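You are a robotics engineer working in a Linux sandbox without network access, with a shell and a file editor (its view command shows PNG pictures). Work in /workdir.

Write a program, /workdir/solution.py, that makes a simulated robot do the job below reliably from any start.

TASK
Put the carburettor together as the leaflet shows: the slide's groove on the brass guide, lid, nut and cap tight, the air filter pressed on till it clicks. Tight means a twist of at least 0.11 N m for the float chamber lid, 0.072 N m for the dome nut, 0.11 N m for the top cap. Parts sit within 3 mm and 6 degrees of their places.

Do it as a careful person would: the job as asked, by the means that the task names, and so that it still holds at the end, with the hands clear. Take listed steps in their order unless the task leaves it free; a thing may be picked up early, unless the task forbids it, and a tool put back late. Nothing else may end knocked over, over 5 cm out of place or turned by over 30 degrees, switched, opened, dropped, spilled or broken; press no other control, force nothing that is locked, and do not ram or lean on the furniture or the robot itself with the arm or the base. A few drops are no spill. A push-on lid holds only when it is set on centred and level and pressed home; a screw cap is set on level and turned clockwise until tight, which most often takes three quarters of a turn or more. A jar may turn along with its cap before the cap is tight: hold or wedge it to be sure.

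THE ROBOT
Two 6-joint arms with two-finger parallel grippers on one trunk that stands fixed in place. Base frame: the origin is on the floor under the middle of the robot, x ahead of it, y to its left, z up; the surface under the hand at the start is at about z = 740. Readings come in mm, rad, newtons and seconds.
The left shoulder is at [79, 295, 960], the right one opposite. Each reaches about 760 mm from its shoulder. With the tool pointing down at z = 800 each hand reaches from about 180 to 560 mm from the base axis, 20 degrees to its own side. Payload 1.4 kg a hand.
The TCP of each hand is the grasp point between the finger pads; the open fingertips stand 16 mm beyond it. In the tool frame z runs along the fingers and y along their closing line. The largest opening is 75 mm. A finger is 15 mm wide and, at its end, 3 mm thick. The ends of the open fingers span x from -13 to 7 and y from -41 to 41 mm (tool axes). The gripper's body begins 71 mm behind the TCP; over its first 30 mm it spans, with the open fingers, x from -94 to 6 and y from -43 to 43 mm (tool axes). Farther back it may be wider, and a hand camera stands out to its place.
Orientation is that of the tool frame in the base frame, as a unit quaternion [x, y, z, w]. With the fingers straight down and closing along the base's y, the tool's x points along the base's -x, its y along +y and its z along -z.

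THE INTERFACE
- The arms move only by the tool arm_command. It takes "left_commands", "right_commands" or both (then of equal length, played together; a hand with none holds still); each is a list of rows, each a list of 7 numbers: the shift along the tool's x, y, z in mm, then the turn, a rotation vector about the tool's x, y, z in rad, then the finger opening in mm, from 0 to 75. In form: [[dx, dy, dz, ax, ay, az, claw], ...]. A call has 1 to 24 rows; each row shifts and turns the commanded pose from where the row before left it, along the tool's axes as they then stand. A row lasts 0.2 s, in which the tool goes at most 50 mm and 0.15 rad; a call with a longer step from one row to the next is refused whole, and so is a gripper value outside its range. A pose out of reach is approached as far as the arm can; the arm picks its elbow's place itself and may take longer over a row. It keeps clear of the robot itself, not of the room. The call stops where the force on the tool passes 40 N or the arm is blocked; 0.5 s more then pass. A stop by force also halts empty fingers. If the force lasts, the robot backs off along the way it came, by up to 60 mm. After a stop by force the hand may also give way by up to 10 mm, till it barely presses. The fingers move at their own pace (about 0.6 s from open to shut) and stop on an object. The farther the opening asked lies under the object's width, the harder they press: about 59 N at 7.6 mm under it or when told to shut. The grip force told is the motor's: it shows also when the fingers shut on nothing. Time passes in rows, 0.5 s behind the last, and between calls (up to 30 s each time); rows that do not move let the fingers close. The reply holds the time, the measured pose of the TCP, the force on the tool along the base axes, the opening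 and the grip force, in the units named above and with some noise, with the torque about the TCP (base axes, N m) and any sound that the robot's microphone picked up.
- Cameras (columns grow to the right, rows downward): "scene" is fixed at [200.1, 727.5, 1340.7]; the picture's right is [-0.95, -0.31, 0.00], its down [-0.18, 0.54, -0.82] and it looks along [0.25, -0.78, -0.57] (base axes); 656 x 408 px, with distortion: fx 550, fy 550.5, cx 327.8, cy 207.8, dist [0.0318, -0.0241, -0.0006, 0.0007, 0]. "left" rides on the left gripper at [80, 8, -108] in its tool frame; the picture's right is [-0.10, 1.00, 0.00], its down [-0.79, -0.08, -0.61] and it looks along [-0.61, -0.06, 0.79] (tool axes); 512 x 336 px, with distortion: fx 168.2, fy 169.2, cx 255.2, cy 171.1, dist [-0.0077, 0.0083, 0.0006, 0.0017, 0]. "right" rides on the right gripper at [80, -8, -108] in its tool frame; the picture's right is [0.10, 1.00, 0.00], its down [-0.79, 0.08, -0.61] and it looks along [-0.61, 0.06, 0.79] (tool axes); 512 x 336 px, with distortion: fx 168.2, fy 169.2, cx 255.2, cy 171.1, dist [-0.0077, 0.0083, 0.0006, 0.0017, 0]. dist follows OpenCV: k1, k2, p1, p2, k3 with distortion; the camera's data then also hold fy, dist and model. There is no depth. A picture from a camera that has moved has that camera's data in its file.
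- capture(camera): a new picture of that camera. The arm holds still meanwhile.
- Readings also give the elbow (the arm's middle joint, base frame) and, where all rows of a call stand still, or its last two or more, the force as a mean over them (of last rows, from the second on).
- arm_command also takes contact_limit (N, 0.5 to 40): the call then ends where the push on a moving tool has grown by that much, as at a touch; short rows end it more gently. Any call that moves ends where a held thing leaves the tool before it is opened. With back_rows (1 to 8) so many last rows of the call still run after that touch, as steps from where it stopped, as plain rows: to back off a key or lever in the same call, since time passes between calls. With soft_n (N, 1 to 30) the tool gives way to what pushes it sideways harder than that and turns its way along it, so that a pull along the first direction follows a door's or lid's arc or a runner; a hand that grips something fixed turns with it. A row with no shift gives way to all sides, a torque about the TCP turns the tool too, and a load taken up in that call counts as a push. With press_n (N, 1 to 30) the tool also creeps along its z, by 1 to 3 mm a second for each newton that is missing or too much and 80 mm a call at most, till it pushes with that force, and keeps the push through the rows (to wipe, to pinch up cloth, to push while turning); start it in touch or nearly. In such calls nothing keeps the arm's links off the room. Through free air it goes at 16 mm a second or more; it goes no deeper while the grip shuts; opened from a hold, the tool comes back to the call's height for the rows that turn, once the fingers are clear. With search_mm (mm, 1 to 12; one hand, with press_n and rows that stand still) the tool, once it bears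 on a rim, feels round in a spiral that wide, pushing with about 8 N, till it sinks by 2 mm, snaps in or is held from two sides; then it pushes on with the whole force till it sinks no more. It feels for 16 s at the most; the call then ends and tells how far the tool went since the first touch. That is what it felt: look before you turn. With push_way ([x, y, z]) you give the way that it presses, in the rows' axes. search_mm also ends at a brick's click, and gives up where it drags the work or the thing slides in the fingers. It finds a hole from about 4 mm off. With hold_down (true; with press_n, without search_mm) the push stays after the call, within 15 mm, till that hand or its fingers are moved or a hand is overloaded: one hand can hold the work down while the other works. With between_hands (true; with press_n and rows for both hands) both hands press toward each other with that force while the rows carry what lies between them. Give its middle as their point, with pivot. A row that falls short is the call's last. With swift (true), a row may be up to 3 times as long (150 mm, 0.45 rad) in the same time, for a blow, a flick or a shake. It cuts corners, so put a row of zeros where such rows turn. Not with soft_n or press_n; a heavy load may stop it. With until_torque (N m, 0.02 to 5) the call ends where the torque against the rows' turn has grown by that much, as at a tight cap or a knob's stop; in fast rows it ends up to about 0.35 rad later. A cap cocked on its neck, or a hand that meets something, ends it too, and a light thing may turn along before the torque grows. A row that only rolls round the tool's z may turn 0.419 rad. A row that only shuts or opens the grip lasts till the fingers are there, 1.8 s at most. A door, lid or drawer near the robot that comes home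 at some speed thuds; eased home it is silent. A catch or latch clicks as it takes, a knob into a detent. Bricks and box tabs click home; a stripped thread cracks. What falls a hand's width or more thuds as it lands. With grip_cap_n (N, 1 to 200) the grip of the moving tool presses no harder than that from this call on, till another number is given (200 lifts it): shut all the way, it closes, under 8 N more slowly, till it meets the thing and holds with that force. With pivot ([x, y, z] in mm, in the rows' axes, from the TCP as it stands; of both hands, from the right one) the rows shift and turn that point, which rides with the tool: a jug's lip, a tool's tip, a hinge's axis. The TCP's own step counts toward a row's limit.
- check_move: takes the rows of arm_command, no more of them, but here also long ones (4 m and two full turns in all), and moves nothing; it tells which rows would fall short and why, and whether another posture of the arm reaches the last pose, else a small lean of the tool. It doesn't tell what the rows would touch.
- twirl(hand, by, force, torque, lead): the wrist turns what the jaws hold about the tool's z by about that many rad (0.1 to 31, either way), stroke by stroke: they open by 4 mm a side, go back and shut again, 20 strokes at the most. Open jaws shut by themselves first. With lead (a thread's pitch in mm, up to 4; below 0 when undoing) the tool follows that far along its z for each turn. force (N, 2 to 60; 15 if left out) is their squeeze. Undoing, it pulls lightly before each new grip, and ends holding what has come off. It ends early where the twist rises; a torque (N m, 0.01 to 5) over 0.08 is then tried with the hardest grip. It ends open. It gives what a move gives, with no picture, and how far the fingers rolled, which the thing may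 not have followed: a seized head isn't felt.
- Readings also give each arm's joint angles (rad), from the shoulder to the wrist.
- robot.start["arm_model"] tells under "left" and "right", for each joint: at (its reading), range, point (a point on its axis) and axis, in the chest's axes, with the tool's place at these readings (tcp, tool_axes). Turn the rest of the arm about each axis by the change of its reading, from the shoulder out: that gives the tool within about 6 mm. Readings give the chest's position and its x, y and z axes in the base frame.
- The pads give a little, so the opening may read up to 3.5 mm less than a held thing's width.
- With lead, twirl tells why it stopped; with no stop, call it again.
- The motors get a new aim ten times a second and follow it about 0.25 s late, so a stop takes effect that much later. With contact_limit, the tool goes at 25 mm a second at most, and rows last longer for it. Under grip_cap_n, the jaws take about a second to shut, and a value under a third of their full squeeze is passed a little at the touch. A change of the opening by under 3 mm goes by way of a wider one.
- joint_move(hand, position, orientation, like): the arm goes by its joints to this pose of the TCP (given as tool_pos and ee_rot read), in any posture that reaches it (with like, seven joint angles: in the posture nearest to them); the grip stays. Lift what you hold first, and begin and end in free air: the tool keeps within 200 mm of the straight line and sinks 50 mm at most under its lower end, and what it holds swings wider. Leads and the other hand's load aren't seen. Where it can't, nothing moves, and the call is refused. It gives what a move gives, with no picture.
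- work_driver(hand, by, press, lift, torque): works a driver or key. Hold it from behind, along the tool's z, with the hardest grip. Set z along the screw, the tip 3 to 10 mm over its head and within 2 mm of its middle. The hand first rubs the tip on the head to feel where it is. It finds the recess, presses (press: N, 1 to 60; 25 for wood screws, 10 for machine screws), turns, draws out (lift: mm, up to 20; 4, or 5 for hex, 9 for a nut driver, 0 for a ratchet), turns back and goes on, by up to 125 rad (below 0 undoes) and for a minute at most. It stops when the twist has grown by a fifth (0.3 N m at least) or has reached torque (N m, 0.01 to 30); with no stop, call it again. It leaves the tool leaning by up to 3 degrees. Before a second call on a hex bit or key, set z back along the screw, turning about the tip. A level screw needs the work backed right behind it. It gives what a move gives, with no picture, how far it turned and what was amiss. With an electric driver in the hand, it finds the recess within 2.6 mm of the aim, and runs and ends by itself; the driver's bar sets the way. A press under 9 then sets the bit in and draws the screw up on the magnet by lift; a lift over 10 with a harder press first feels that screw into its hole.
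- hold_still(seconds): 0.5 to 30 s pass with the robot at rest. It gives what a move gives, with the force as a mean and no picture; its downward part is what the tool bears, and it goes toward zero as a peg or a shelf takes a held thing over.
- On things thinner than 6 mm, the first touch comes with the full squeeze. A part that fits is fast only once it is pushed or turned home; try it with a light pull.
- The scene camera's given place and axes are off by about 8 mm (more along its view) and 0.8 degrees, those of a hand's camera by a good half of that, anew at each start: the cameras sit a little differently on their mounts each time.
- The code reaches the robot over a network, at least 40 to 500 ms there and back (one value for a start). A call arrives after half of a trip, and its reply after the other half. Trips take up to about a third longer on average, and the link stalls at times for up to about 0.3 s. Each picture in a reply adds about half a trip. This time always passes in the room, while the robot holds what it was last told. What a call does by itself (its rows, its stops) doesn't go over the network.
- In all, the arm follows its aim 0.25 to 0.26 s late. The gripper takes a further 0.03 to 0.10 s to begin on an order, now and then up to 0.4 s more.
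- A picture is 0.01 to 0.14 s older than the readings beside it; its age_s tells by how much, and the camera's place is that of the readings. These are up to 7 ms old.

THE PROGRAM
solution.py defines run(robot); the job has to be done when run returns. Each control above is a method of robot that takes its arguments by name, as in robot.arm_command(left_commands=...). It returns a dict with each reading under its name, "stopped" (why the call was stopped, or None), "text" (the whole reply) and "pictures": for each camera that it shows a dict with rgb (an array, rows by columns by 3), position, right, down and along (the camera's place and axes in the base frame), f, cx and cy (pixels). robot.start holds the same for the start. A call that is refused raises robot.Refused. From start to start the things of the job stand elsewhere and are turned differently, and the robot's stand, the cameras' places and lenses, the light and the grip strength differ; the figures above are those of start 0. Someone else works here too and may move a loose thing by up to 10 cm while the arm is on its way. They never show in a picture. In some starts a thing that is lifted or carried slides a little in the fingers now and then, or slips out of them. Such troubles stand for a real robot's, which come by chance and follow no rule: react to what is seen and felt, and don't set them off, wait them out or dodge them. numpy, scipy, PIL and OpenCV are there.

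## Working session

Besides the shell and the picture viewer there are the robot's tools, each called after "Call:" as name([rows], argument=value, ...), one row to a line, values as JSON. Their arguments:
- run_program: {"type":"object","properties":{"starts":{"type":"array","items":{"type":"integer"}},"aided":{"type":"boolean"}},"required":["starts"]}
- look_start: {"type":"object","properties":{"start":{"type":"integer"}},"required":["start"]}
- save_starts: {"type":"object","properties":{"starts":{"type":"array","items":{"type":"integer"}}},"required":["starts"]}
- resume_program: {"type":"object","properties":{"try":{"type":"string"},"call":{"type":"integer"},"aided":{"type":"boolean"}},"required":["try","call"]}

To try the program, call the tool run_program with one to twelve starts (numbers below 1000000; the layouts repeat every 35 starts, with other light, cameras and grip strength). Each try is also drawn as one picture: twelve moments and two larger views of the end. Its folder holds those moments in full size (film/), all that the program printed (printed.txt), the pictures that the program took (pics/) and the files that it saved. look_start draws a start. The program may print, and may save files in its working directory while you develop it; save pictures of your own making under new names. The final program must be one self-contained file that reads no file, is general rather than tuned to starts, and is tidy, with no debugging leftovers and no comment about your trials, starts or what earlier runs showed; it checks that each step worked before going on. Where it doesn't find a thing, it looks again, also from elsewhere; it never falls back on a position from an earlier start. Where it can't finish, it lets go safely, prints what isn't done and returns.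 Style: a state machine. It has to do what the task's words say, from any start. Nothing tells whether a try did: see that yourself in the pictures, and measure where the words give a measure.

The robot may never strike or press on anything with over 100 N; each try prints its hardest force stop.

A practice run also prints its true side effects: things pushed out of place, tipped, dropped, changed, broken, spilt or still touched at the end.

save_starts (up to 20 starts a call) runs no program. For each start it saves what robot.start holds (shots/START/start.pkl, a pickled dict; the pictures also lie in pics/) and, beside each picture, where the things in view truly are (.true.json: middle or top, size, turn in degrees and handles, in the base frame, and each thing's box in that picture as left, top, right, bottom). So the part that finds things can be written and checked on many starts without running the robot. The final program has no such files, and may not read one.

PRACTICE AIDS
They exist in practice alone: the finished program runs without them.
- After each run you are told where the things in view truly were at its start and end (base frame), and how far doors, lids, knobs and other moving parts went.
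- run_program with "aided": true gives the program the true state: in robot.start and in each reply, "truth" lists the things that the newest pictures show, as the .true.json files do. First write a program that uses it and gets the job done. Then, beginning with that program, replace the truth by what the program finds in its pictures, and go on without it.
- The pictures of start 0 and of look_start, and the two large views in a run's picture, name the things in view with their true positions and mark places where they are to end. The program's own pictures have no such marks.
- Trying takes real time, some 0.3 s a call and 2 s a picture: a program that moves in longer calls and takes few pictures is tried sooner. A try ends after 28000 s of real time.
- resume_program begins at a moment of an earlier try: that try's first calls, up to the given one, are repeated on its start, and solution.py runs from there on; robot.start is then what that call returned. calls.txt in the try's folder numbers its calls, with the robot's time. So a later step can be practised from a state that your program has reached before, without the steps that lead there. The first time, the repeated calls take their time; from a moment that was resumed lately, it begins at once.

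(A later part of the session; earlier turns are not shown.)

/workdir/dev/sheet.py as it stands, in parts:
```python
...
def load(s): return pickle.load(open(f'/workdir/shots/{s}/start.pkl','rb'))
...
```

View /workdir/view/a.png

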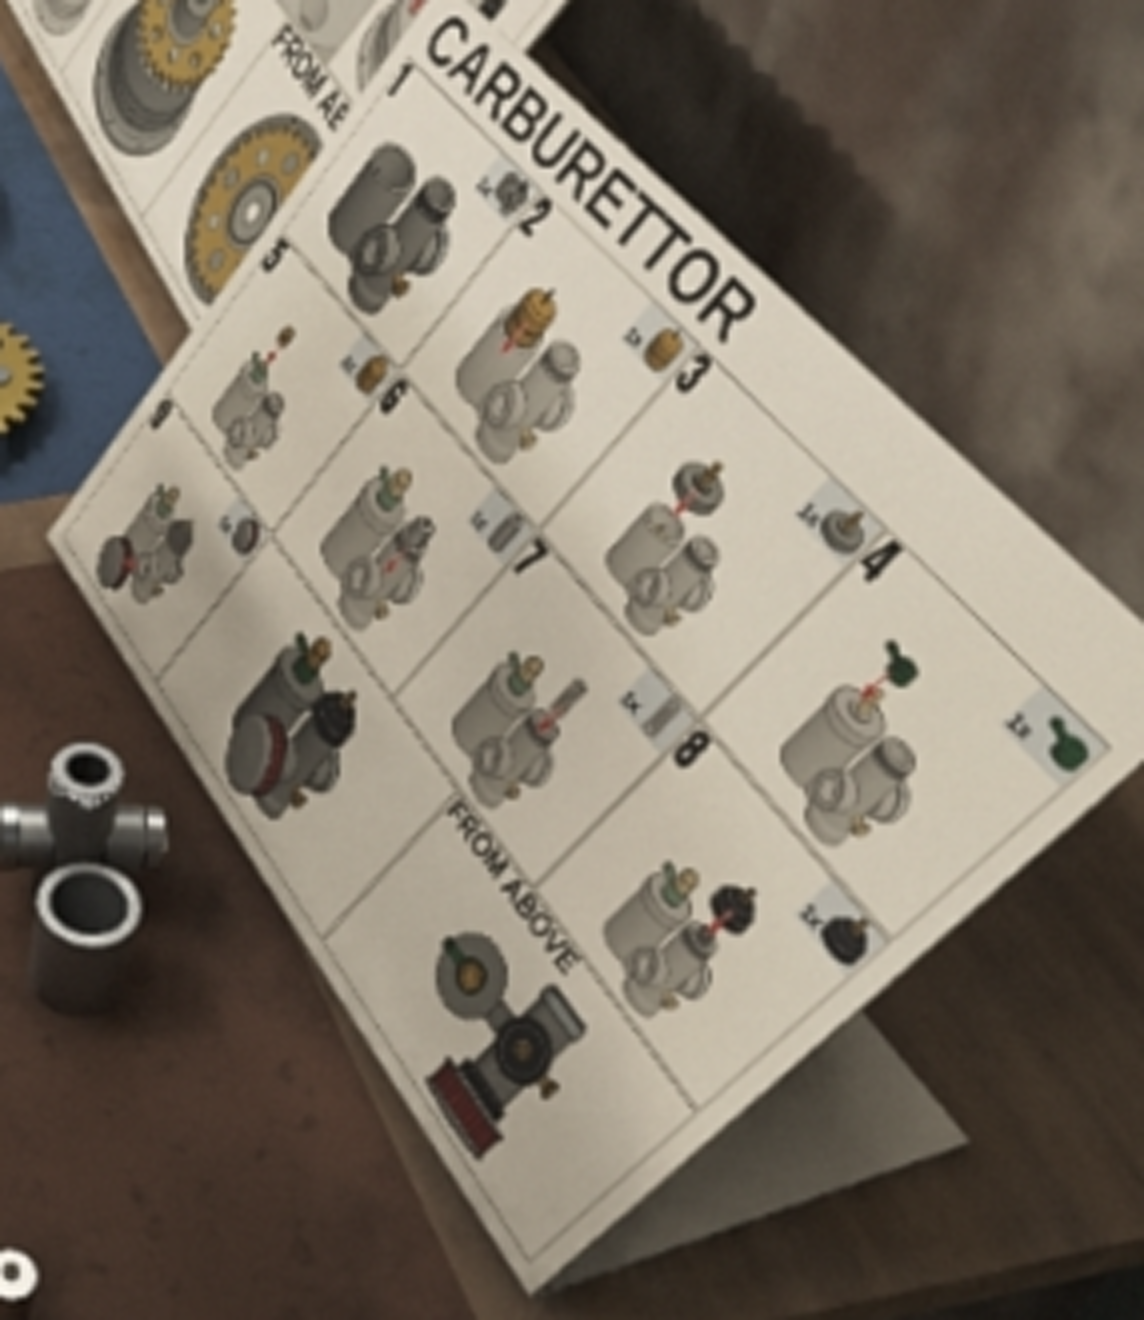

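View /workdir/view/b.png

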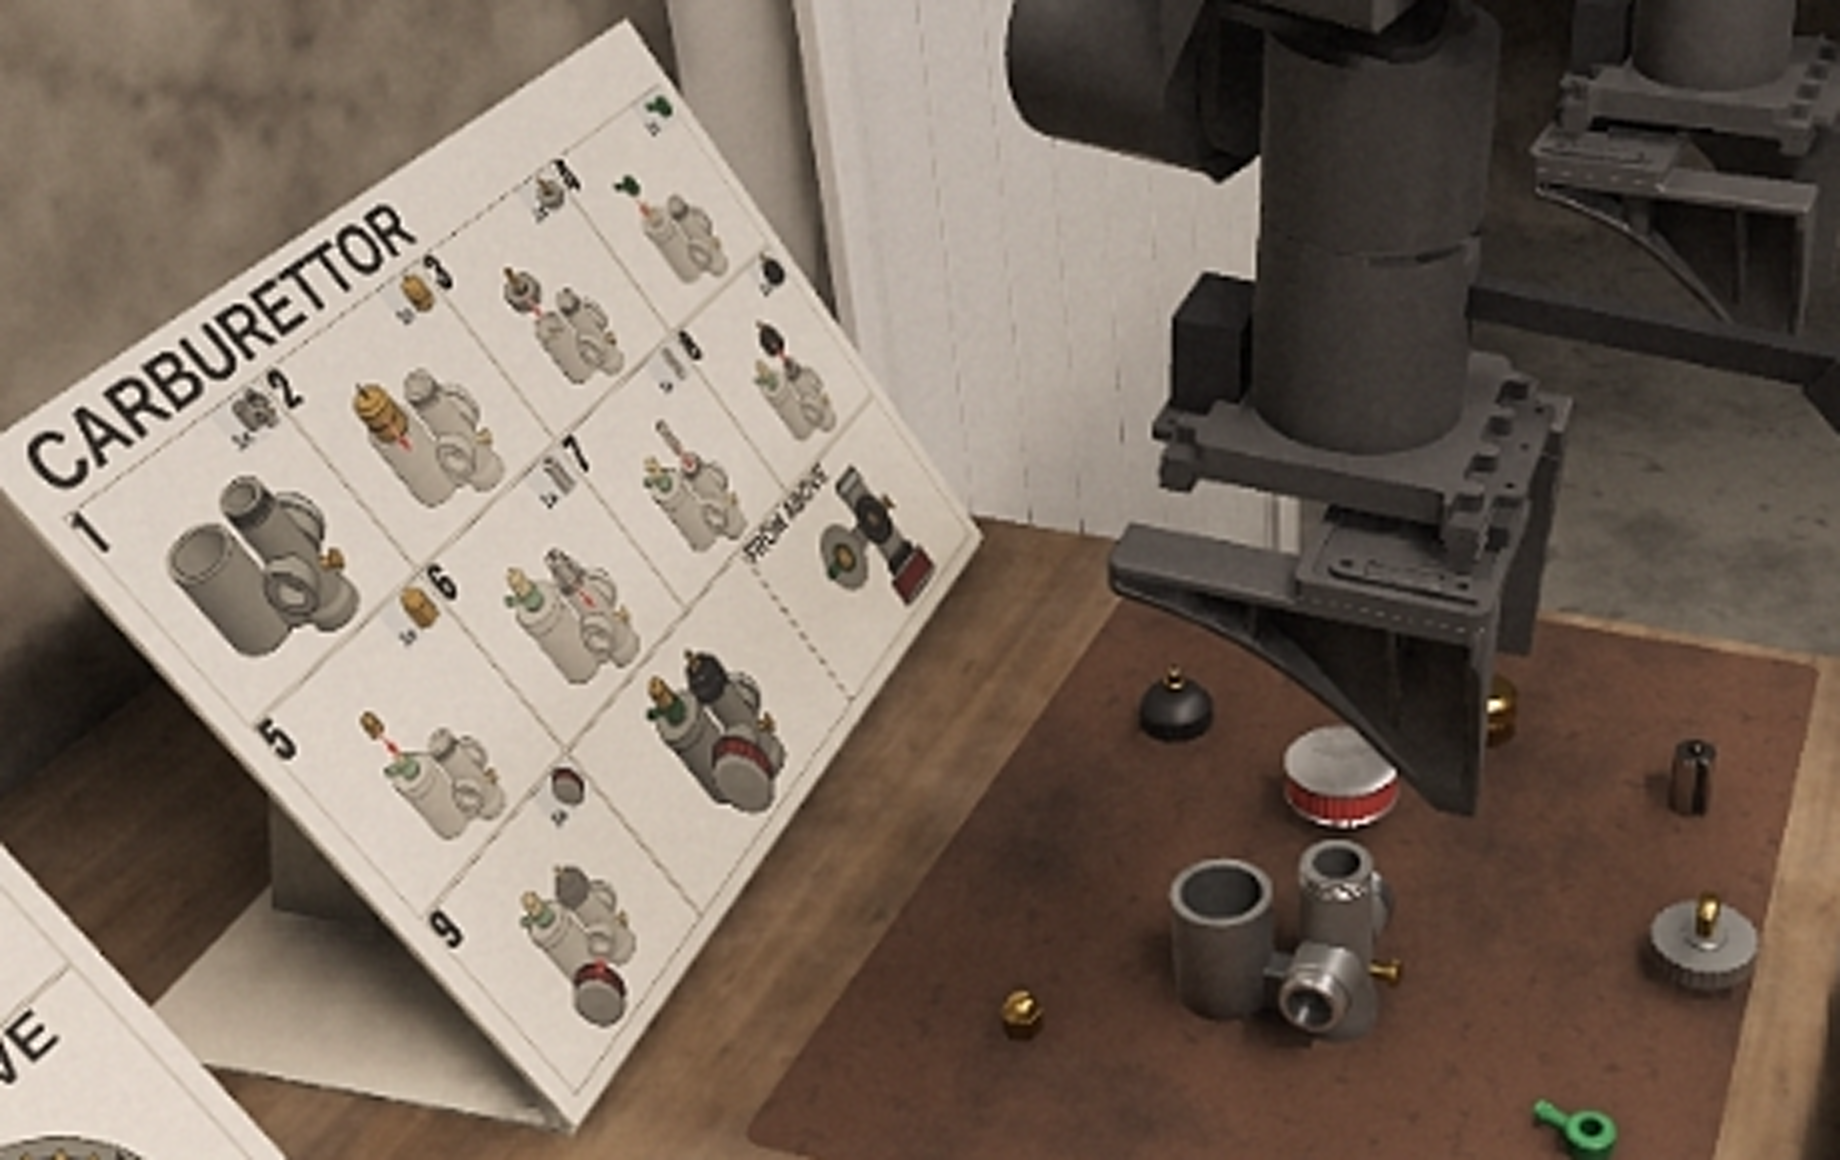

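```bash
cd /workdir; cat > dev/lib0.py <<'E'
import numpy as np, pickle, os, time
from scipy.spatial.transform import Rotation as Rot
np.set_printoptions(precision=2, suppress=True, linewidth=160)
DOWN=np.diag([-1.,1,-1])
def rz(a): return Rot.from_rotvec([0,0,a]).as_matrix()
def ry(a): return Rot.from_rotvec([0,a,0]).as_matrix()
def rx(a): return Rot.from_rotvec([a,0,0]).as_matrix()
rad=np.radians
def tool(yaw=0,lean=0): return rz(rad(yaw))@ry(-rad(lean))@DOWN
class R0:
    def __init__(s,robot):
        s.r=robot; s.last=robot.start; s.log=[('start',{},robot.start)]
        s.cmd={h:s.pose(h) for h in('left','right')}; s.op={h:robot.start[h+'_opening'] for h in s.cmd}
    def pose(s,h): return np.array(s.last[h+'_tool_pos'],float),Rot.from_quat(s.last[h+'_ee_rot']).as_matrix()
    def call(s,name,**k):
        o=getattr(s.r,name)(**k); s.log.append((name,k,o))
        if 'left_tool_pos' in o: s.last=o
        return o
    def rows(s,h,p,R,op=None,step=30,astep=0.14,frm=None):
        p0,R0=frm or s.cmd[h]; op=min(75,s.op[h] if op is None else op)
        w=Rot.from_matrix(R0.T@R).as_rotvec(); d=np.array(p)-p0
        n=max(1,int(np.ceil(max(np.linalg.norm(d)/step,np.linalg.norm(w)/astep))))
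        out=[]
        for i in range(n):
            Ri=R0@Rot.from_rotvec(w*i/n).as_matrix()
            out.append([*map(float,Ri.T@d/n),*map(float,w/n),float(op)])
        s.op[h]=op; s.cmd[h]=(np.array(p,float),R)
        return out
    def go(s,h,p,R,op=None,step=30,**k):
        rows=s.rows(h,p,R,op,step)
        for i in range(0,len(rows),24): o=s.call('arm_command',**{h+'_commands':rows[i:i+24]},**k)
        s.show(h); return o
    def show(s,h):
        p,R=s.pose(h); o=s.last
        print(len(s.log)-1,h,'t',o['time'],'p',p,'err',p-s.cmd[h][0],np.degrees(Rot.from_matrix(R@s.cmd[h][1].T).as_rotvec()),'F',o[h+'_ft_force'],'T',o[h+'_ft_torque'],'op',o[h+'_opening'],o[h+'_grasp_force'],o['stopped'])
    def cap(s,c): return s.call('capture',camera=c)
    def save(s): pickle.dump(s.log,open('log.pkl','wb'))
E
cat > dev/e1.py <<'E'
def run(robot):
    print(os.getcwd(), os.listdir('.'))
    r=R0(robot)
    try:
        o=r.go('right',[300,-330,1000],tool(0)); print(o['text'], o.keys(), o['pictures'].keys())
        o=r.go('left',[300,330,1000],tool(0))
        o=r.cap('scene'); print(o['text'],o.keys())
        o=r.call('arm_command',left_commands=[[0,0,0,0,0,0,75]]); r.show('left')
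        o=r.call('arm_command',left_commands=[[0,0,0,0,0,0,75]]); r.show('left')
        o=r.call('arm_command',left_commands=[[0,0,0,0,0,0,75]]); r.show('left')
        o=r.call('check_move',left_commands=[[-400,0,0,0,0,0,75]]); print(o['text'],o.keys())
        for p,y,l in [([400,150,900],0,0),([416,129,840],0,0),([416,129,840],-60,0),([416,129,840],60,0),([416,129,840],0,-30),([380,129,840],0,35),([400,100,900],0,0),([300,100,820],0,0),([290,0,820],-20,0),([400,-20,820],-20,0),([480,-20,840],-20,10),([520,60,900],0,20),([560,60,900],0,30)]:
            r.go('left',p,tool(y,l)); r.cap('left')
    finally: r.save()
E
cat dev/lib0.py dev/e1.py > solution.py
```

```text
(no output)
```

Call:
run_program(starts=[0], aided=true)

```text
start 0: the program ran to its end; ended at 31 s after 33 calls; force stops 0; side effects: none; picture: runs/004_start0/film.png
truly, at the start (base frame, mm): carburettor body middle [416.0, 129.0, 778.0], turned 180.0 degrees; brass float middle [384.0, -61.0, 758.0], turned 13.0 degrees; fuel union middle [295.0, 170.0, 745.0], turned 158.0 degrees; throttle slide middle [287.0, -36.0, 757.0], turned 119.0 degrees; slide spring middle [496.0, -111.0, 755.0], turned -169.0 degrees; float chamber lid middle [266.0, 62.0, 757.0], turned 159.0 degrees; dome nut middle [509.0, 177.0, 748.0], turned 75.0 degrees; top cap middle [523.0, -29.0, 754.0], turned -26.0 degrees; air filter middle [431.0, 10.0, 754.0], turned -180.0 degrees; sprocket middle [525.0, 390.0, 761.0], turned -70.0 degrees; wheel hub middle [525.0, 555.0, 768.0], turned -90.0 degrees
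truly, at the end (base frame, mm): carburettor body middle [416.0, 129.0, 778.0], turned 180.0 degrees; brass float middle [384.0, -61.0, 758.0], turned 13.0 degrees; fuel union middle [295.0, 170.0, 745.0], turned 158.0 degrees; throttle slide middle [287.0, -36.0, 757.0], turned 119.0 degrees; slide spring middle [496.0, -111.0, 755.0], turned -169.0 degrees; float chamber lid middle [266.0, 62.0, 757.0], turned 159.0 degrees; dome nut middle [509.0, 177.0, 748.0], turned 75.0 degrees; top cap middle [523.0, -29.0, 754.0], turned -26.0 degrees; air filter middle [431.0, 10.0, 754.0], turned -180.0 degrees; carburettor leaflet middle [753.0, 73.0, 873.0], turned -86.0 degrees; sprocket middle [525.0, 390.0, 761.0], turned -70.0 degrees
ct_keys(['stopped', 'text', 'taken', 'truth', 'pictures'])
4 left t 4.8 p [305.5 330.2 995.3] err [ 5.5  0.2 -4.7] [ 0.8  -0.11  0.23] F [5.7, -0.6, -0.2] T [0.09, -0.1, 0.05] op 74.9 0.1 None
5 left t 5.6 p [305.5 330.2 995.3] err [ 5.5  0.2 -4.7] [ 0.8  -0.11  0.23] F [5.7, -0.9, 0.8] T [0.07, -0.17, 0.08] op 74.9 0.0 None
6 left t 6.3 p [305.5 330.2 995.3] err [ 5.5  0.2 -4.7] [ 0.8  -0.11  0.23] F [4.8, -0.3, 0.9] T [0.09, -0.1, 0.06] op 74.9 0.0 None
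left hand would fall short: row 1 (row 1: joint 4 at its end (1 is at the shoulder); short by 281.0 mm and 0.0 rad; no clear posture reaches the last pose from here) dict_keys(['stopped', 'text', 'left hand would fall short', 'truth', 'pictures'])
8 left t 8.5 p [392.4 157.3 902.7] err [-7.6  7.3  2.7] [ 0.57  1.03 -0.92] F [-8.6, 4.7, -1.4] T [0.09, 0.13, -0.09] op 74.9 0.0 None
10 left t 9.8 p [409.1 137.1 846.3] err [-6.9  8.1  6.3] [ 0.69  1.15 -0.34] F [-6.9, 4.8, 2.3] T [0.07, 0.16, -0.07] op 74.9 0.1 None
12 left t 12.1 p [416.4 132.8 844.3] err [0.4 3.8 4.3] [0.21 0.14 2.51] F [4.0, -1.5, 1.9] T [0.11, 0.1, 0.04] op 74.9 0.1 None
14 left t 15.7 p [409.1 128.9 831.2] err [-6.9 -0.1 -8.8] [ 0.86  1.95 -3.03] F [8.8, -4.5, -0.7] T [0.04, 0.09, -0.07] op 74.9 0.1 None
16 left t 17.8 p [419.2 130.3 841.7] err [3.2 1.3 1.7] [  5.02 -10.21  17.38] F [-16.2, 5.0, -0.5] T [0.13, -0.15, 0.04] op 74.9 0.0 None
18 left t 20.2 p [370.2 121.8 821.7] err [ -9.8  -7.2 -18.3] [ 5.92 -3.31 14.89] F [6.6, -5.1, -2.5] T [0.07, 0.21, -0.1] op 74.9 0.1 None
20 left t 21.9 p [411.5  88.9 899.9] err [ 11.5 -11.1  -0.1] [  3.46 -12.33  16.94] F [-7.9, 4.2, -2.2] T [0.04, -0.16, 0.05] op 74.9 0.0 None
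22 left t 23.6 p [311.2  80.3 798.1] err [ 11.2 -19.7 -21.9] [ 6.67 -6.33 15.19] F [6.2, -3.3, -2.3] T [0.2, 0.04, -0.07] op 74.9 0.0 None
24 left t 25.1 p [341.3 -32.2 800.4] err [ 51.3 -32.2 -19.6] [ 1.96 -9.47 18.  ] F [-6.4, 7.9, 0.6] T [-0.04, -0.12, 0.11] op 74.9 0.0 None
26 left t 26.5 p [455.5 -25.3 817.7] err [55.5 -5.3 -2.3] [  1.72 -10.83  17.53] F [-7.6, 6.2, 1.0] T [-0.1, -0.11, 0.09] op 74.9 0.1 None
28 left t 27.8 p [470.  -16.2 830. ] err [-10.    3.8 -10. ] [ 3.21 -1.97 16.96] F [-0.5, -1.1, 1.5] T [-0.13, 0.06, 0.07] op 74.9 0.0 None
30 left t 29.4 p [477.4  69.8 877.6] err [-42.6   9.8 -22.4] [ 5.8   1.05 14.8 ] F [7.5, -5.7, 0.1] T [-0.09, 0.17, -0.1] op 74.9 0.0 None
32 left t 30.5 p [506.   84.2 889.7] err [-54.   24.2 -10.3] [ 4.89  1.52 16.44] F [-11.9, 6.8, -1.4] T [-0.1, 0.17, 0.05] op 74.9 0.0 None
```

```bash
cd /workdir; ls runs/004_start0 runs/004_start0/*/ | head -70; head -c 2500 runs/004_start0/printed.txt; cat runs/004_start0/calls.txt | head -20
```

```text
runs/004_start0:
calls.txt
film
film.png
log.pkl
pics
printed.txt
solution.py

runs/004_start0/film/:
00_0s.png
01_4s.png
02_4s.png
03_10s.png
04_10s.png
05_16s.png
06_16s.png
07_22s.png
08_22s.png
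09_28s.png
10_28s.png
11_31s.png

runs/004_start0/pics/:
000_left.json
000_left.png
000_right.json
000_right.png
000_scene.json
000_scene.png
003_scene.json
003_scene.png
009_left.json
009_left.png
012_left.json
012_left.png
014_left.json
014_left.png
017_left.json
017_left.png
019_left.json
019_left.png
021_left.json
021_left.png
024_left.json
024_left.png
026_left.json
026_left.png
028_left.json
028_left.png
030_left.json
030_left.png
033_left.json
033_left.png
035_left.json
035_left.png
037_left.json
037_left.png
/workdir/runs/004_start0 ['.link', 'solution.py', 'printed.txt', 'pics']
1 right t 2.6 p [ 300.2 -331.2  996.9] err [ 0.2 -1.2 -3.1] [-1.49 -0.8  -1.49] F [-6.2, 1.6, -4.6] T [-0.14, -0.17, -0.1] op 74.9 0.2 None
time: 2.6
left_tool_pos: [323.3, 229.5, 974.0]
left_ee_rot: [0.002, 1.0, 0.004, 0.0]
left_ft_force: [0.1, 0.3, -0.6]
left_ft_torque: [0.0, 0.01, 0.03]
left_opening: 74.9
left_grasp_force: 0.0
left_joint angles: [0.23, 0.166, 0.0, 1.67, 1.307, 1.578, 0.225]
left_elbow: [121.8, 286.1, 1220.1]
right_tool_pos: [300.2, -331.2, 996.9]
right_ee_rot: [0.013, 1.0, -0.013, 0.007]
right_ft_force: [-6.2, 1.6, -4.6]
right_ft_torque: [-0.14, -0.17, -0.1]
right_opening: 74.9
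right_grasp_force: 0.2
right_joint angles: [-0.098, 0.038, 0.0, 1.717, 1.37, 1.595, -0.073]
right_elbow: [90.0, -303.0, 1223.9]
right joints allow a turn about the tool's z of: [2.269, -2.094]
chest position: [0.0, -0.1, 960.1]
chest axes: [[1.0, 0.0, 0.0], [0.0, 1.0, 0.0], [0.0, 0.0, 1.0]] dict_keys(['stopped', 'text', 'time', 'left_tool_pos', 'left_ee_rot', 'left_ft_force', 'left_ft_torque', 'left_opening', 'left_grasp_force', 'left_joint angles', 'left_elbow', 'right_tool_pos', 'right_ee_rot', 'right_ft_force', 'right_ft_torque', 'right_opening', 'right_grasp_force', 'right_joint angles', 'right_elbow', "right joints allow a turn about the tool's z of", 'chest position', 'chest axes', 'truth', 'pictures']) dict_keys([])
2 left t 3.9 p [306.6 329.4 995.1] err [ 6.6 -0.6 -4.9] [ 0.8  -0.23  1.26] F [5.1, -1.6, 0.7] T [0.03, -0.11, 0.09] op 74.9 0.2 None
taken dict_keys(['stopped', 'text', 'taken', 'truth', 'pictures'])
4 left t 4.8 p [305.5 330.2 995.3] err [ 5.5  0.2 -4.7] [ 0.8  -0.11  0.23] F [5.7, -0.6, -0.2] T [0.09, -0.1, 0.05] op 74.9 0.1 None
5 left t 5.6 p [305.5 330.2 995.3] err [ 5.5  0.2 -4.7] [ 0.8  -0.11  0.23] F [5.7, -0.9, 0.8] T [0.07, -0.17, 0.08] op 74.9 0.0 None
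6 left t 6.3 p [305.5 330.2 995.3] err [ 5.5  0.2 -4.7] [ 0.8  -0.11  0.23] F [4.8, -0.3, 0.9] T [0.09, -0.1, 0.06] op 74.9 0.0 None
left hand would fall short: row 1 (row 1: joint 4 at its end (1 is at the shoulder); short by 281.0 mm and 0.0 rad; no clear posture reaches the last pose from here) dict_keys(['stopped', 'text', 'left hand would fall short', 'truth', 'pictures'])
8 left t 8.5 p [392.4 157.3 902.7] err [-7.6  7.3  2.7] [ 0.57  1.03 -0.92] F [-8.6, 4.7, -1.4] T [0.09, 0.13, -0.09] op 74.9 0.0 None
10 left t 9.8 p [409.1 137.1 846.3] err [-6.9  8.1  6.3] [ 0.69  1.15 -0.34] F [-6.9, 4.8, 2.3] T [0.07,1 2.6 s arm_command
2 3.9 s arm_command
3 4.0 s capture
4 4.8 s arm_command
5 5.6 s arm_command
6 6.3 s arm_command
7 6.4 s check_move
8 8.5 s arm_command
9 8.6 s capture
10 9.8 s arm_command
11 9.9 s capture
12 12.1 s arm_command
13 12.1 s capture
14 15.7 s arm_command
15 15.8 s capture
16 17.8 s arm_command
17 17.9 s capture
18 20.2 s arm_command
19 20.3 s capture
20 21.9 s arm_command
```

View /workdir/runs/004_start0/film.png

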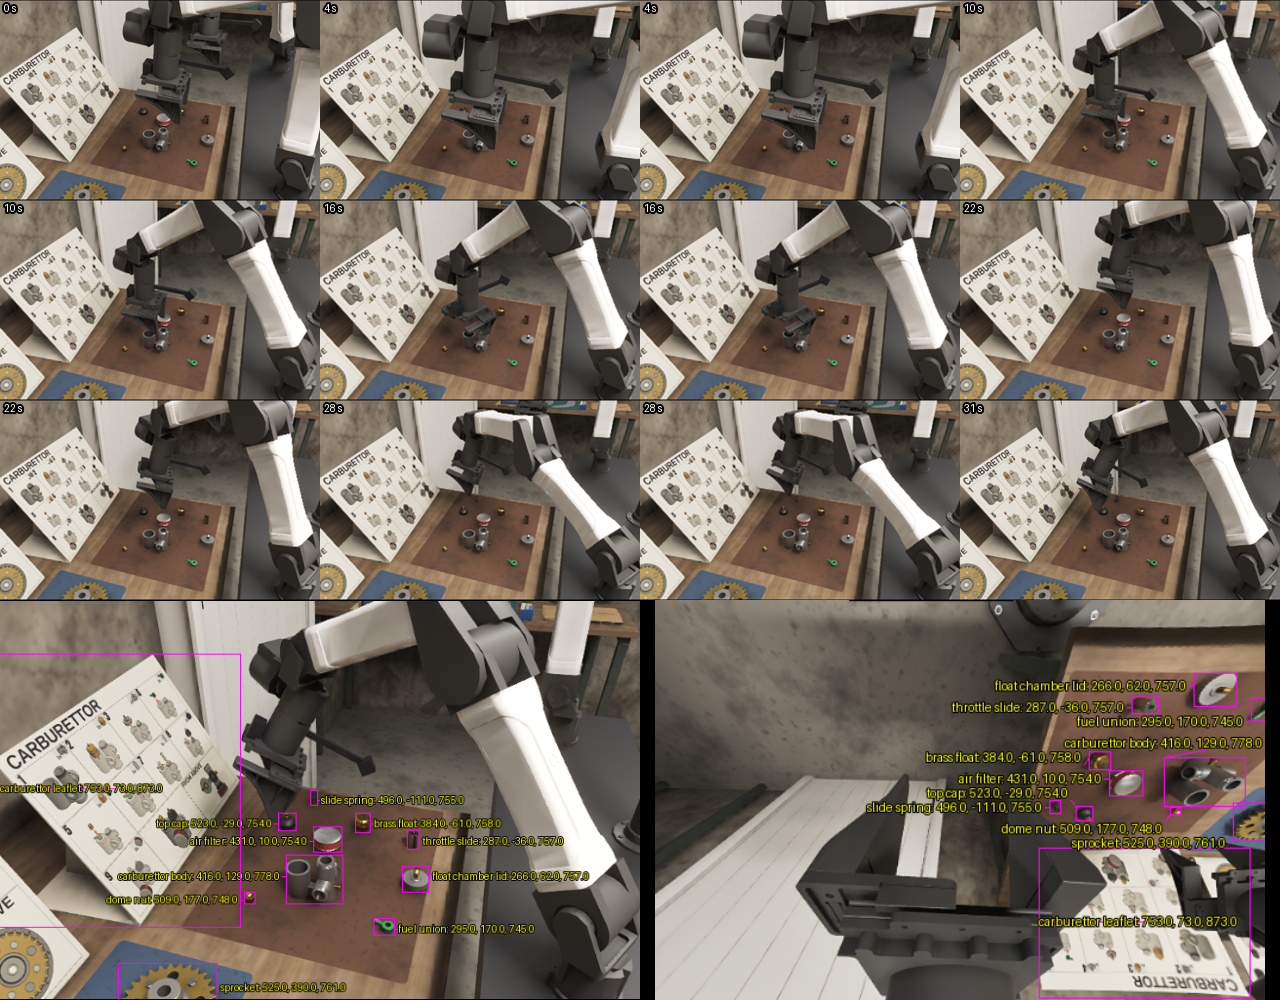

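```bash
cd /workdir; cat > dev/v.py <<'E'
import pickle,cv2,numpy as np,sys,glob
def log(run):
    g=glob.glob(f'/workdir/runs/{run}*/log.pkl'); return pickle.load(open(sorted(g)[0],'rb'))
def pics(L):
    return [(i,c,p) for i,(n,k,o) in enumerate(L) for c,p in o.get('pictures',{}).items()]
def grid(ims,cols,name,scale=1,labels=None):
    ims=[cv2.resize(np.ascontiguousarray(i),None,fx=scale,fy=scale,interpolation=cv2.INTER_CUBIC) if scale!=1 else i.copy() for i in ims]
    H=max(i.shape[0] for i in ims); W=max(i.shape[1] for i in ims)
    rows=(len(ims)+cols-1)//cols
    g=np.zeros((rows*H,cols*W,3),np.uint8)
    for k,i in enumerate(ims):
        if labels: cv2.putText(i,str(labels[k]),(3,14),0,0.5,(255,255,0),1,cv2.LINE_AA)
        g[k//cols*H:k//cols*H+i.shape[0],k%cols*W:k%cols*W+i.shape[1]]=i
    cv2.imwrite(f'/workdir/view/{name}.png',g[...,::-1])
E
python3 - <<'E'
import sys; sys.path.insert(0,'dev')
from v import *
L=log('004')
print(L[16][2]['text'][-700:])
P=[(i,p) for i,c,p in pics(L) if c=='left'][2:]
grid([p['rgb'] for i,p in P],3,'a',1,[i for i,p in P])
grid([L[11][2]['pictures']['left']['rgb'][60:260,130:390]],1,'b',5)
E
```

```text
nt angles: [0.318, 1.058, 0.0, 0.894, 1.499, 1.424, 0.613]
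left_elbow: [297.0, 222.2, 1089.8]
left hand out of reach, approached as far as the arm can: row 7 (row 7: joint 4 at its end (1 is at the shoulder); short by 1.0 mm and 0.07 rad)
right_tool_pos: [300.4, -331.8, 998.4]
right_ee_rot: [0.003, 1.0, -0.011, 0.007]
right_ft_force: [-5.0, 0.5, -3.6]
right_ft_torque: [-0.17, -0.14, -0.08]
right_opening: 74.9
right_grasp_force: 0.0
right_joint angles: [-0.101, 0.04, 0.0, 1.71, 1.375, 1.592, -0.094]
right_elbow: [90.0, -303.0, 1223.9]
left joints allow a turn about the tool's z of: [0.0, -1.396]
chest position: [0.0, -0.1, 960.1]
chest axes: [[1.0, 0.0, 0.0], [0.0, 1.0, 0.0], [0.0, 0.0, 1.0]]
```

View /workdir/view/a.png

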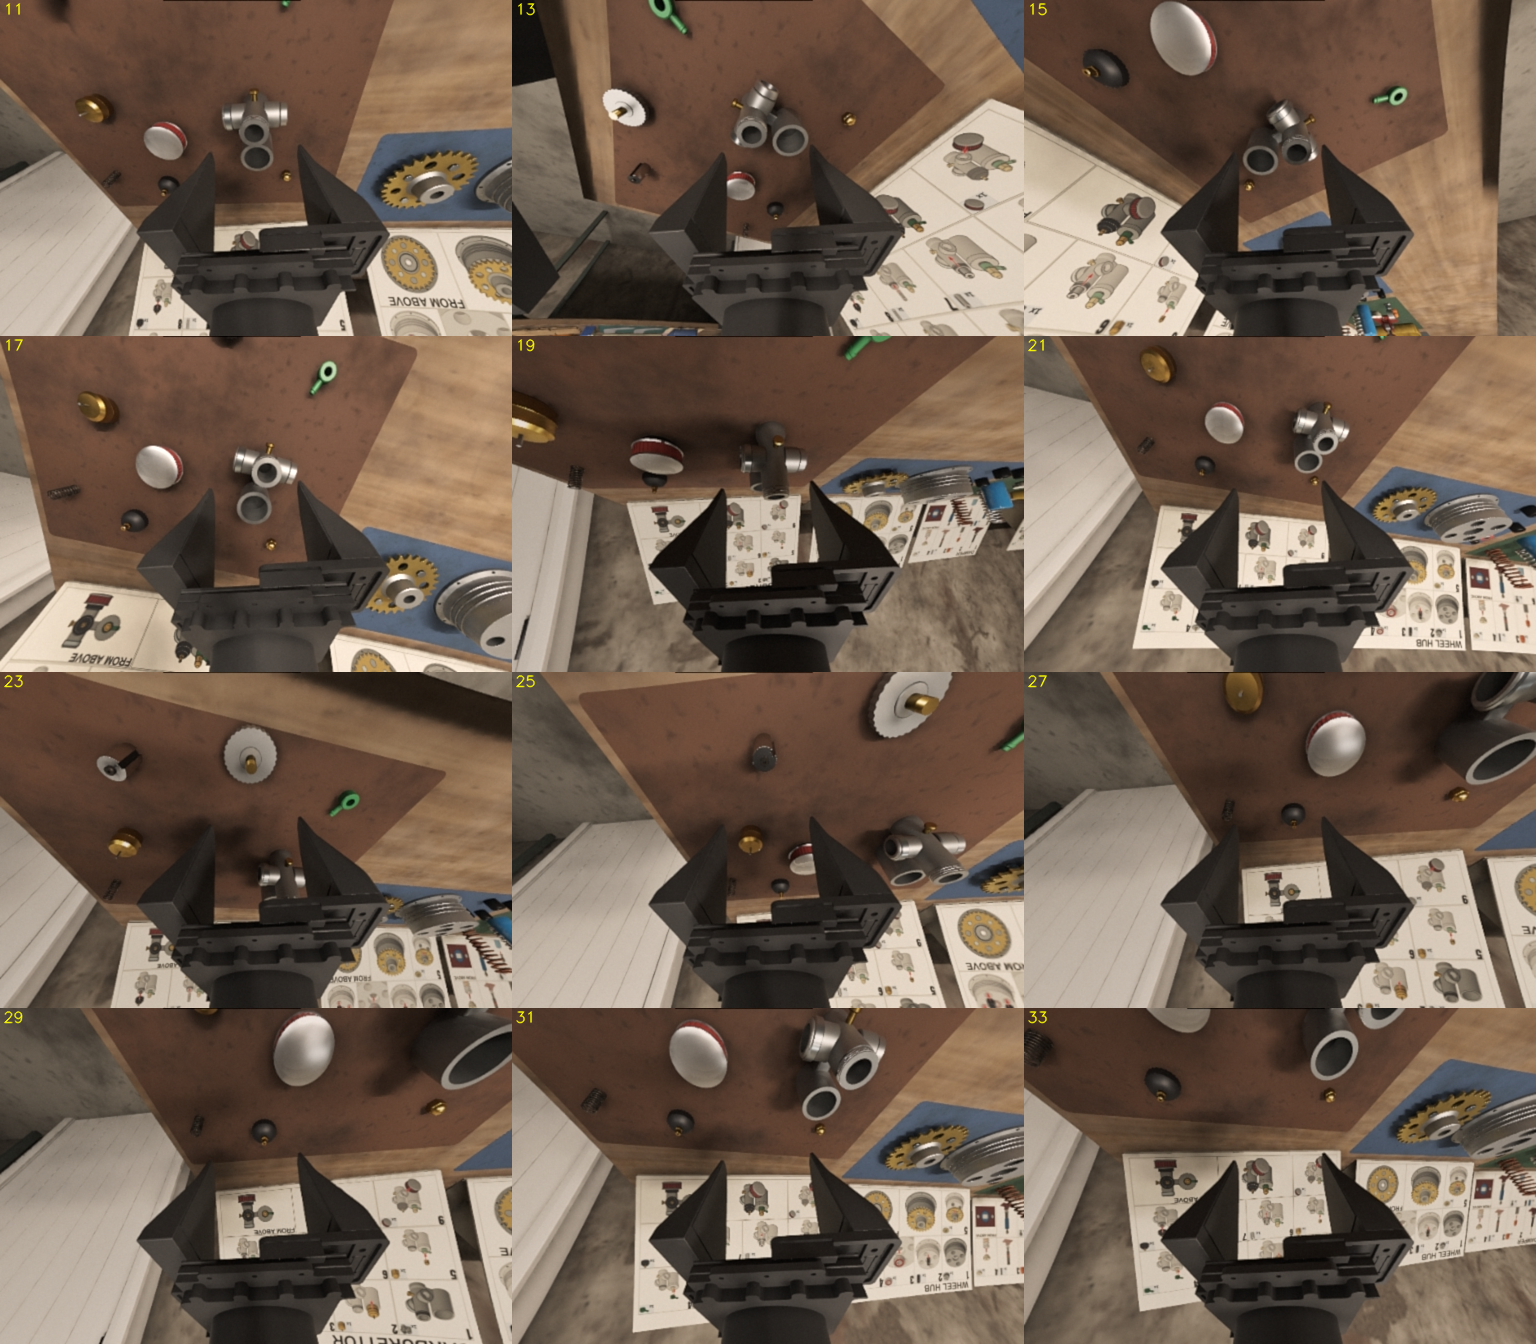

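View /workdir/view/b.png

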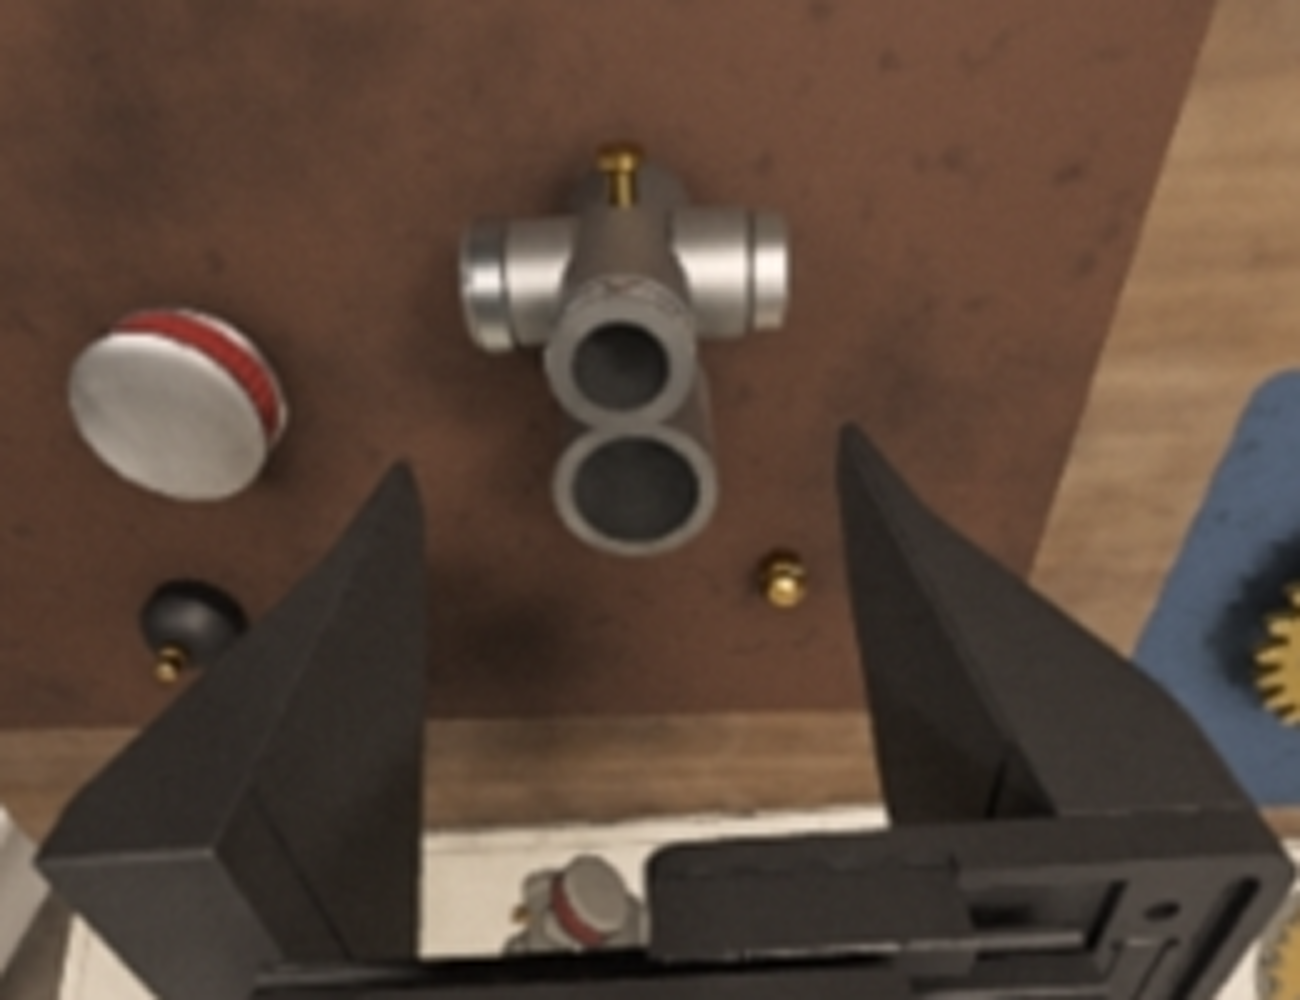

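```bash
cd /workdir; cat > dev/kin.py <<'E'
class Kin:
    def __init__(s,start,h):
        m=start['arm_model'][h]; J=[0,1,3,4,5,6]
        C=np.array(start['chest axes']).T; c=np.array(start['chest position'])
        s.q0=np.array(m['at'])[J]; s.lim=np.array(m['range'])[J]
        s.pt=np.array(m['point'])[J]@C.T+c; a=np.array(m['axis'])[J]@C.T; s.ax=a/np.linalg.norm(a,axis=1)[:,None]
        s.p=C@np.array(m['tcp'])+c; s.R=Rot.from_matrix(C@np.array(m['tool_axes']).T).as_matrix()
    def fk(s,q,full=False):
        R=np.eye(3); t=np.zeros(3); P=[];A=[]
        for i in range(6):
            P.append(R@s.pt[i]+t); A.append(R@s.ax[i])
            Ri=Rot.from_rotvec(s.ax[i]*(q[i]-s.q0[i])).as_matrix()
            t=t+R@(s.pt[i]-Ri@s.pt[i]); R=R@Ri
        p=R@s.p+t
        if full:
            P=np.array(P);A=np.array(A)
            return p,R@s.R,np.vstack([np.cross(A,p-P).T,A.T]),P,A
        return p,R@s.R
    def ik(s,p,R,q):
        q=np.array(q,float)
        for _ in range(40):
            p1,R1,J,_,_=s.fk(q,True)
            e=np.r_[p-p1,200*Rot.from_matrix(R@R1.T).as_rotvec()]; J[3:]*=200
            if np.abs(e).max()<1e-3: break
            d=np.linalg.solve(J.T@J+np.eye(6)*1.0,J.T@e); q+=d*min(1,0.4/np.abs(d).max())
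        return q,np.abs(e).max()
def jq(o,h): return np.array(o[h+'_joint angles'])[[0,1,3,4,5,6]]
def pose(o,h): return np.array(o[h+'_tool_pos'],float),Rot.from_quat(o[h+'_ee_rot']).as_matrix()
E
python3 - <<'E'
import sys; sys.path.insert(0,'dev')
from v import *
exec(open('dev/lib0.py').read()); exec(open('dev/kin.py').read())
np.set_printoptions(precision=3)
L=log('004'); K=Kin(L[0][2],'left')
p,R=pose(L[0][2],'left')
for i,(n,k,o) in enumerate(L):
    if 'left_commands' in k and n=='arm_command':
        rows=k['left_commands']
        if i==16: rows=rows[:7]
        for r in rows:
            p=p+R@r[:3]; R=R@Rot.from_rotvec(r[3:6]).as_matrix()
        q=jq(o,'left'); pm,Rm=pose(o,'left'); pf,Rf,J,_,_=K.fk(q,True)
        qc,e=K.ik(p,R,q)
        J[:3]/=1000
        print(i,'fkerr',pf-pm,'q-qc',(q-qc)*1000,'tau',J.T@np.r_[o['left_ft_force'],o['left_ft_torque']], [k for k in o if 'reach' in k or 'short' in k])
for h in('left','right'):
  K=Kin(L[0][2],h); p,R,J,P,A=K.fk(np.array([0,0,np.pi/2,0,np.pi/2,0]),True); print(p,R,P,A,sep='\n')
E
```

```text
2 fkerr [ 0.272 -0.171  0.275] q-qc [  9.763  17.352  -1.287 -24.515  14.251  32.728] tau [ 0.455 -0.099 -1.382 -1.268 -0.322  0.167] []
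4 fkerr [-0.351  0.241 -0.118] q-qc [  7.763  17.352   0.713 -19.515  14.251  12.728] tau [ 0.271  0.134 -1.348 -1.466 -0.113  0.079] []
5 fkerr [-0.351  0.241 -0.118] q-qc [  7.763  17.352   0.713 -19.515  14.251  12.728] tau [ 0.315 -0.162 -1.618 -1.483 -0.183  0.123] []
6 fkerr [-0.352  0.285 -0.117] q-qc [  7.763  17.352   0.713 -19.515  14.251  11.728] tau [ 0.16  -0.146 -1.38  -1.21  -0.042  0.075] []
8 fkerr [-0.084 -0.067  0.296] q-qc [ -7.016 -21.187  24.393  16.344   3.258 -21.051] tau [-0.245  1.186  3.173  2.415  0.282 -0.291] []
10 fkerr [ 0.387 -0.05   0.249] q-qc [ -9.622 -21.294  13.208  30.636   3.259 -14.657] tau [-0.484  0.267  2.314  2.247  0.267 -0.282] []
12 fkerr [-0.19   0.033 -0.092] q-qc [-10.971  -2.512 -12.116  20.179   2.245  32.192] tau [-0.174 -1.059 -1.579 -0.8    0.187 -0.073] []
14 fkerr [ 0.003 -0.287 -0.062] q-qc [  9.274  31.663 -12.375  18.273   3.268 -42.959] tau [ 0.134 -0.91  -3.113 -2.267 -0.183  0.364] []
16 fkerr [-0.427 -0.537 -0.304] q-qc [  -1.596 -104.413  160.044 -125.205   25.681   86.279] tau [ 0.922  2.097  4.178  3.451  0.377 -0.35 ] ['left hand out of reach, approached as far as the arm can']
18 fkerr [ 0.157  0.401 -0.005] q-qc [ 19.349  53.804 -30.127  74.607  16.271  64.239] tau [ 0.51  -0.12  -2.414 -1.538 -0.402  0.134] []
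20 fkerr [ 0.331 -0.054  0.091] q-qc [ 18.819 -48.757  57.176 -89.55   70.201  80.079] tau [ 0.14   1.279  2.978  2.079  0.051 -0.222] []
22 fkerr [ 0.017 -0.111  0.14 ] q-qc [ 10.483  34.382 -17.842  25.548  41.668  51.798] tau [-0.463 -0.234 -2.105 -1.582  0.389  0.13 ] []
24 fkerr [-0.155  0.566 -0.148] q-qc [ -5.539   6.944 -21.333 -34.17   38.108  80.586] tau [-0.209  1.267  3.182  2.386  0.124 -0.219] []
26 fkerr [ 0.193 -0.287 -0.255] q-qc [ -4.1     3.512 -39.079 -38.837  41.29   71.199] tau [-0.07   0.758  1.813  2.262 -0.005 -0.151] []
28 fkerr [0.326 0.197 0.264] q-qc [ 48.742  11.341   0.     56.936 -33.169 128.93 ] tau [ 0.539 -0.816 -0.448 -0.093 -0.323  0.137] ['left hand out of reach, approached as far as the arm can']
30 fkerr [-0.07  -0.602  0.105] q-qc [ 56.54  -24.58  143.152  35.269 -19.207 105.261] tau [ 0.749 -0.721 -2.377 -2.186 -0.369  0.228] []
32 fkerr [ 0.117 -0.096  0.323] q-qc [ 53.368 -74.24  173.446  78.812  -7.388 144.03 ] tau [-0.516  1.719  4.084  3.393 -0.066 -0.376] []
[ 565.333  299.837 1239.973]
[[-0.  0.  1.]
 [-0.  1. -0.]
 [-1. -0. -0.]]
[[  60.     299.9    919.2  ]
 [  80.035  299.867  960.1  ]
 [  80.043  299.876 1224.099]
 [ 325.039  299.867 1284.021]
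 [ 398.984  299.834 1323.467]
 [ 434.34   299.881 1284.007]]
[[ 0.  0. -1.]
 [ 0.  1.  0.]
 [ 0.  1. -0.]
 [ 0.  1.  0.]
 [ 0. -0.  1.]
 [-1.  0.  0.]]
[ 565.219 -300.122 1240.073]
[[ 0.  0.  1.]
 [ 0.  1. -0.]
 [-1.  0.  0.]]
[[  60.    -300.1    919.2  ]
 [  80.014 -300.097  960.1  ]
 [  79.944 -300.075 1224.108]
 [ 324.986 -300.04  1284.079]
 [ 398.989 -300.094 1323.639]
 [ 434.309 -300.168 1284.08 ]]
[[ 0.  0.  1.]
 [ 0.  1.  0.]
 [ 0.  1.  0.]
 [ 0.  1.  0.]
 [-0.  0. -1.]
 [ 1. -0.  0.]]
```

```bash
cd /workdir; cat >> dev/kin.py <<'E'
class R1(R0):
    def __init__(s,robot):
        super().__init__(robot); s.K={h:Kin(robot.start,h) for h in s.cmd}; s.qc={h:s.K[h].ik(*s.cmd[h],jq(robot.start,h))[0] for h in s.cmd}
    def jrows(s,h,q,op=None,step=30):
        K=s.K[h]; q0=s.qc[h]; d=np.linalg.norm(K.fk(q)[0]-K.fk(q0)[0]); n=int(max(1,np.ceil(d/step),np.ceil(np.abs(q-q0).sum()/0.14)))
        rows=[]
        for i in range(1,n+1): rows+=s.rows(h,*K.fk(q0+(q-q0)*i/n),op,step=49,astep=0.149)
        s.qc[h]=np.array(q); return rows
    def jgo(s,h,q,op=None,step=30,hold=0,quiet=False,**k):
        rows=s.jrows(h,q,op,step); rows+=[[0]*6+[rows[-1][6]]]*hold
        for i in range(0,len(rows),24):
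            o=s.call('arm_command',**{h+'_commands':rows[i:i+24]},**k); o['qc']=s.qc[h].copy()
            if any('reach' in k for k in o) or o['stopped']: print('!!',[(k,o[k]) for k in o if 'reach' in k],o['stopped'])
        if not quiet: s.show(h)
        return o
    def pgo(s,h,p,R,**k):
        q,e=s.K[h].ik(np.array(p,float),R,s.qc[h]); L=s.K[h].lim
        if e>0.1 or (q<L[:,0]+.03).any() or (q>L[:,1]-.03).any(): print('unreachable',p,q,e); return None
        return s.jgo(h,q,**k)
E
cat > dev/e2.py <<'E'
def run(robot):
    r=R1(robot)
    try:
        r.pgo('right',[300,-330,1000],tool(0))
        r.pgo('left',[400,60,900],tool(-20)); r.pgo('left',[400,60,850],tool(-20,5))
        q0=r.qc['left'].copy(); r.cap('left')
        for j in range(6):
            A=[.04,.05,.05,.08,.08,.1][j]
            for k,x in enumerate([1,2,3,4,3,2,1,0,-1,-2,-3,-4,-3,-2,-1,0,1,2,3,4,0]):
                q=q0.copy(); q[j]+=x*A/4
                o=r.jgo('left',q,quiet=True)
                if k in(3,7,11,15): r.cap('left')
        rng=np.random.default_rng(0); n=0
        while n<40:
            p=[rng.uniform(300,520),rng.uniform(-60,180),rng.uniform(845,920)]
            if r.pgo('left',p,tool(rng.uniform(-100,50),rng.uniform(-12,30))@rx(rng.uniform(-.15,.15)),quiet=True,hold=1): r.cap('left'); n+=1
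    finally: r.save()
E
cat dev/lib0.py dev/kin.py dev/e2.py > solution.py
```

```text
(no output)
```

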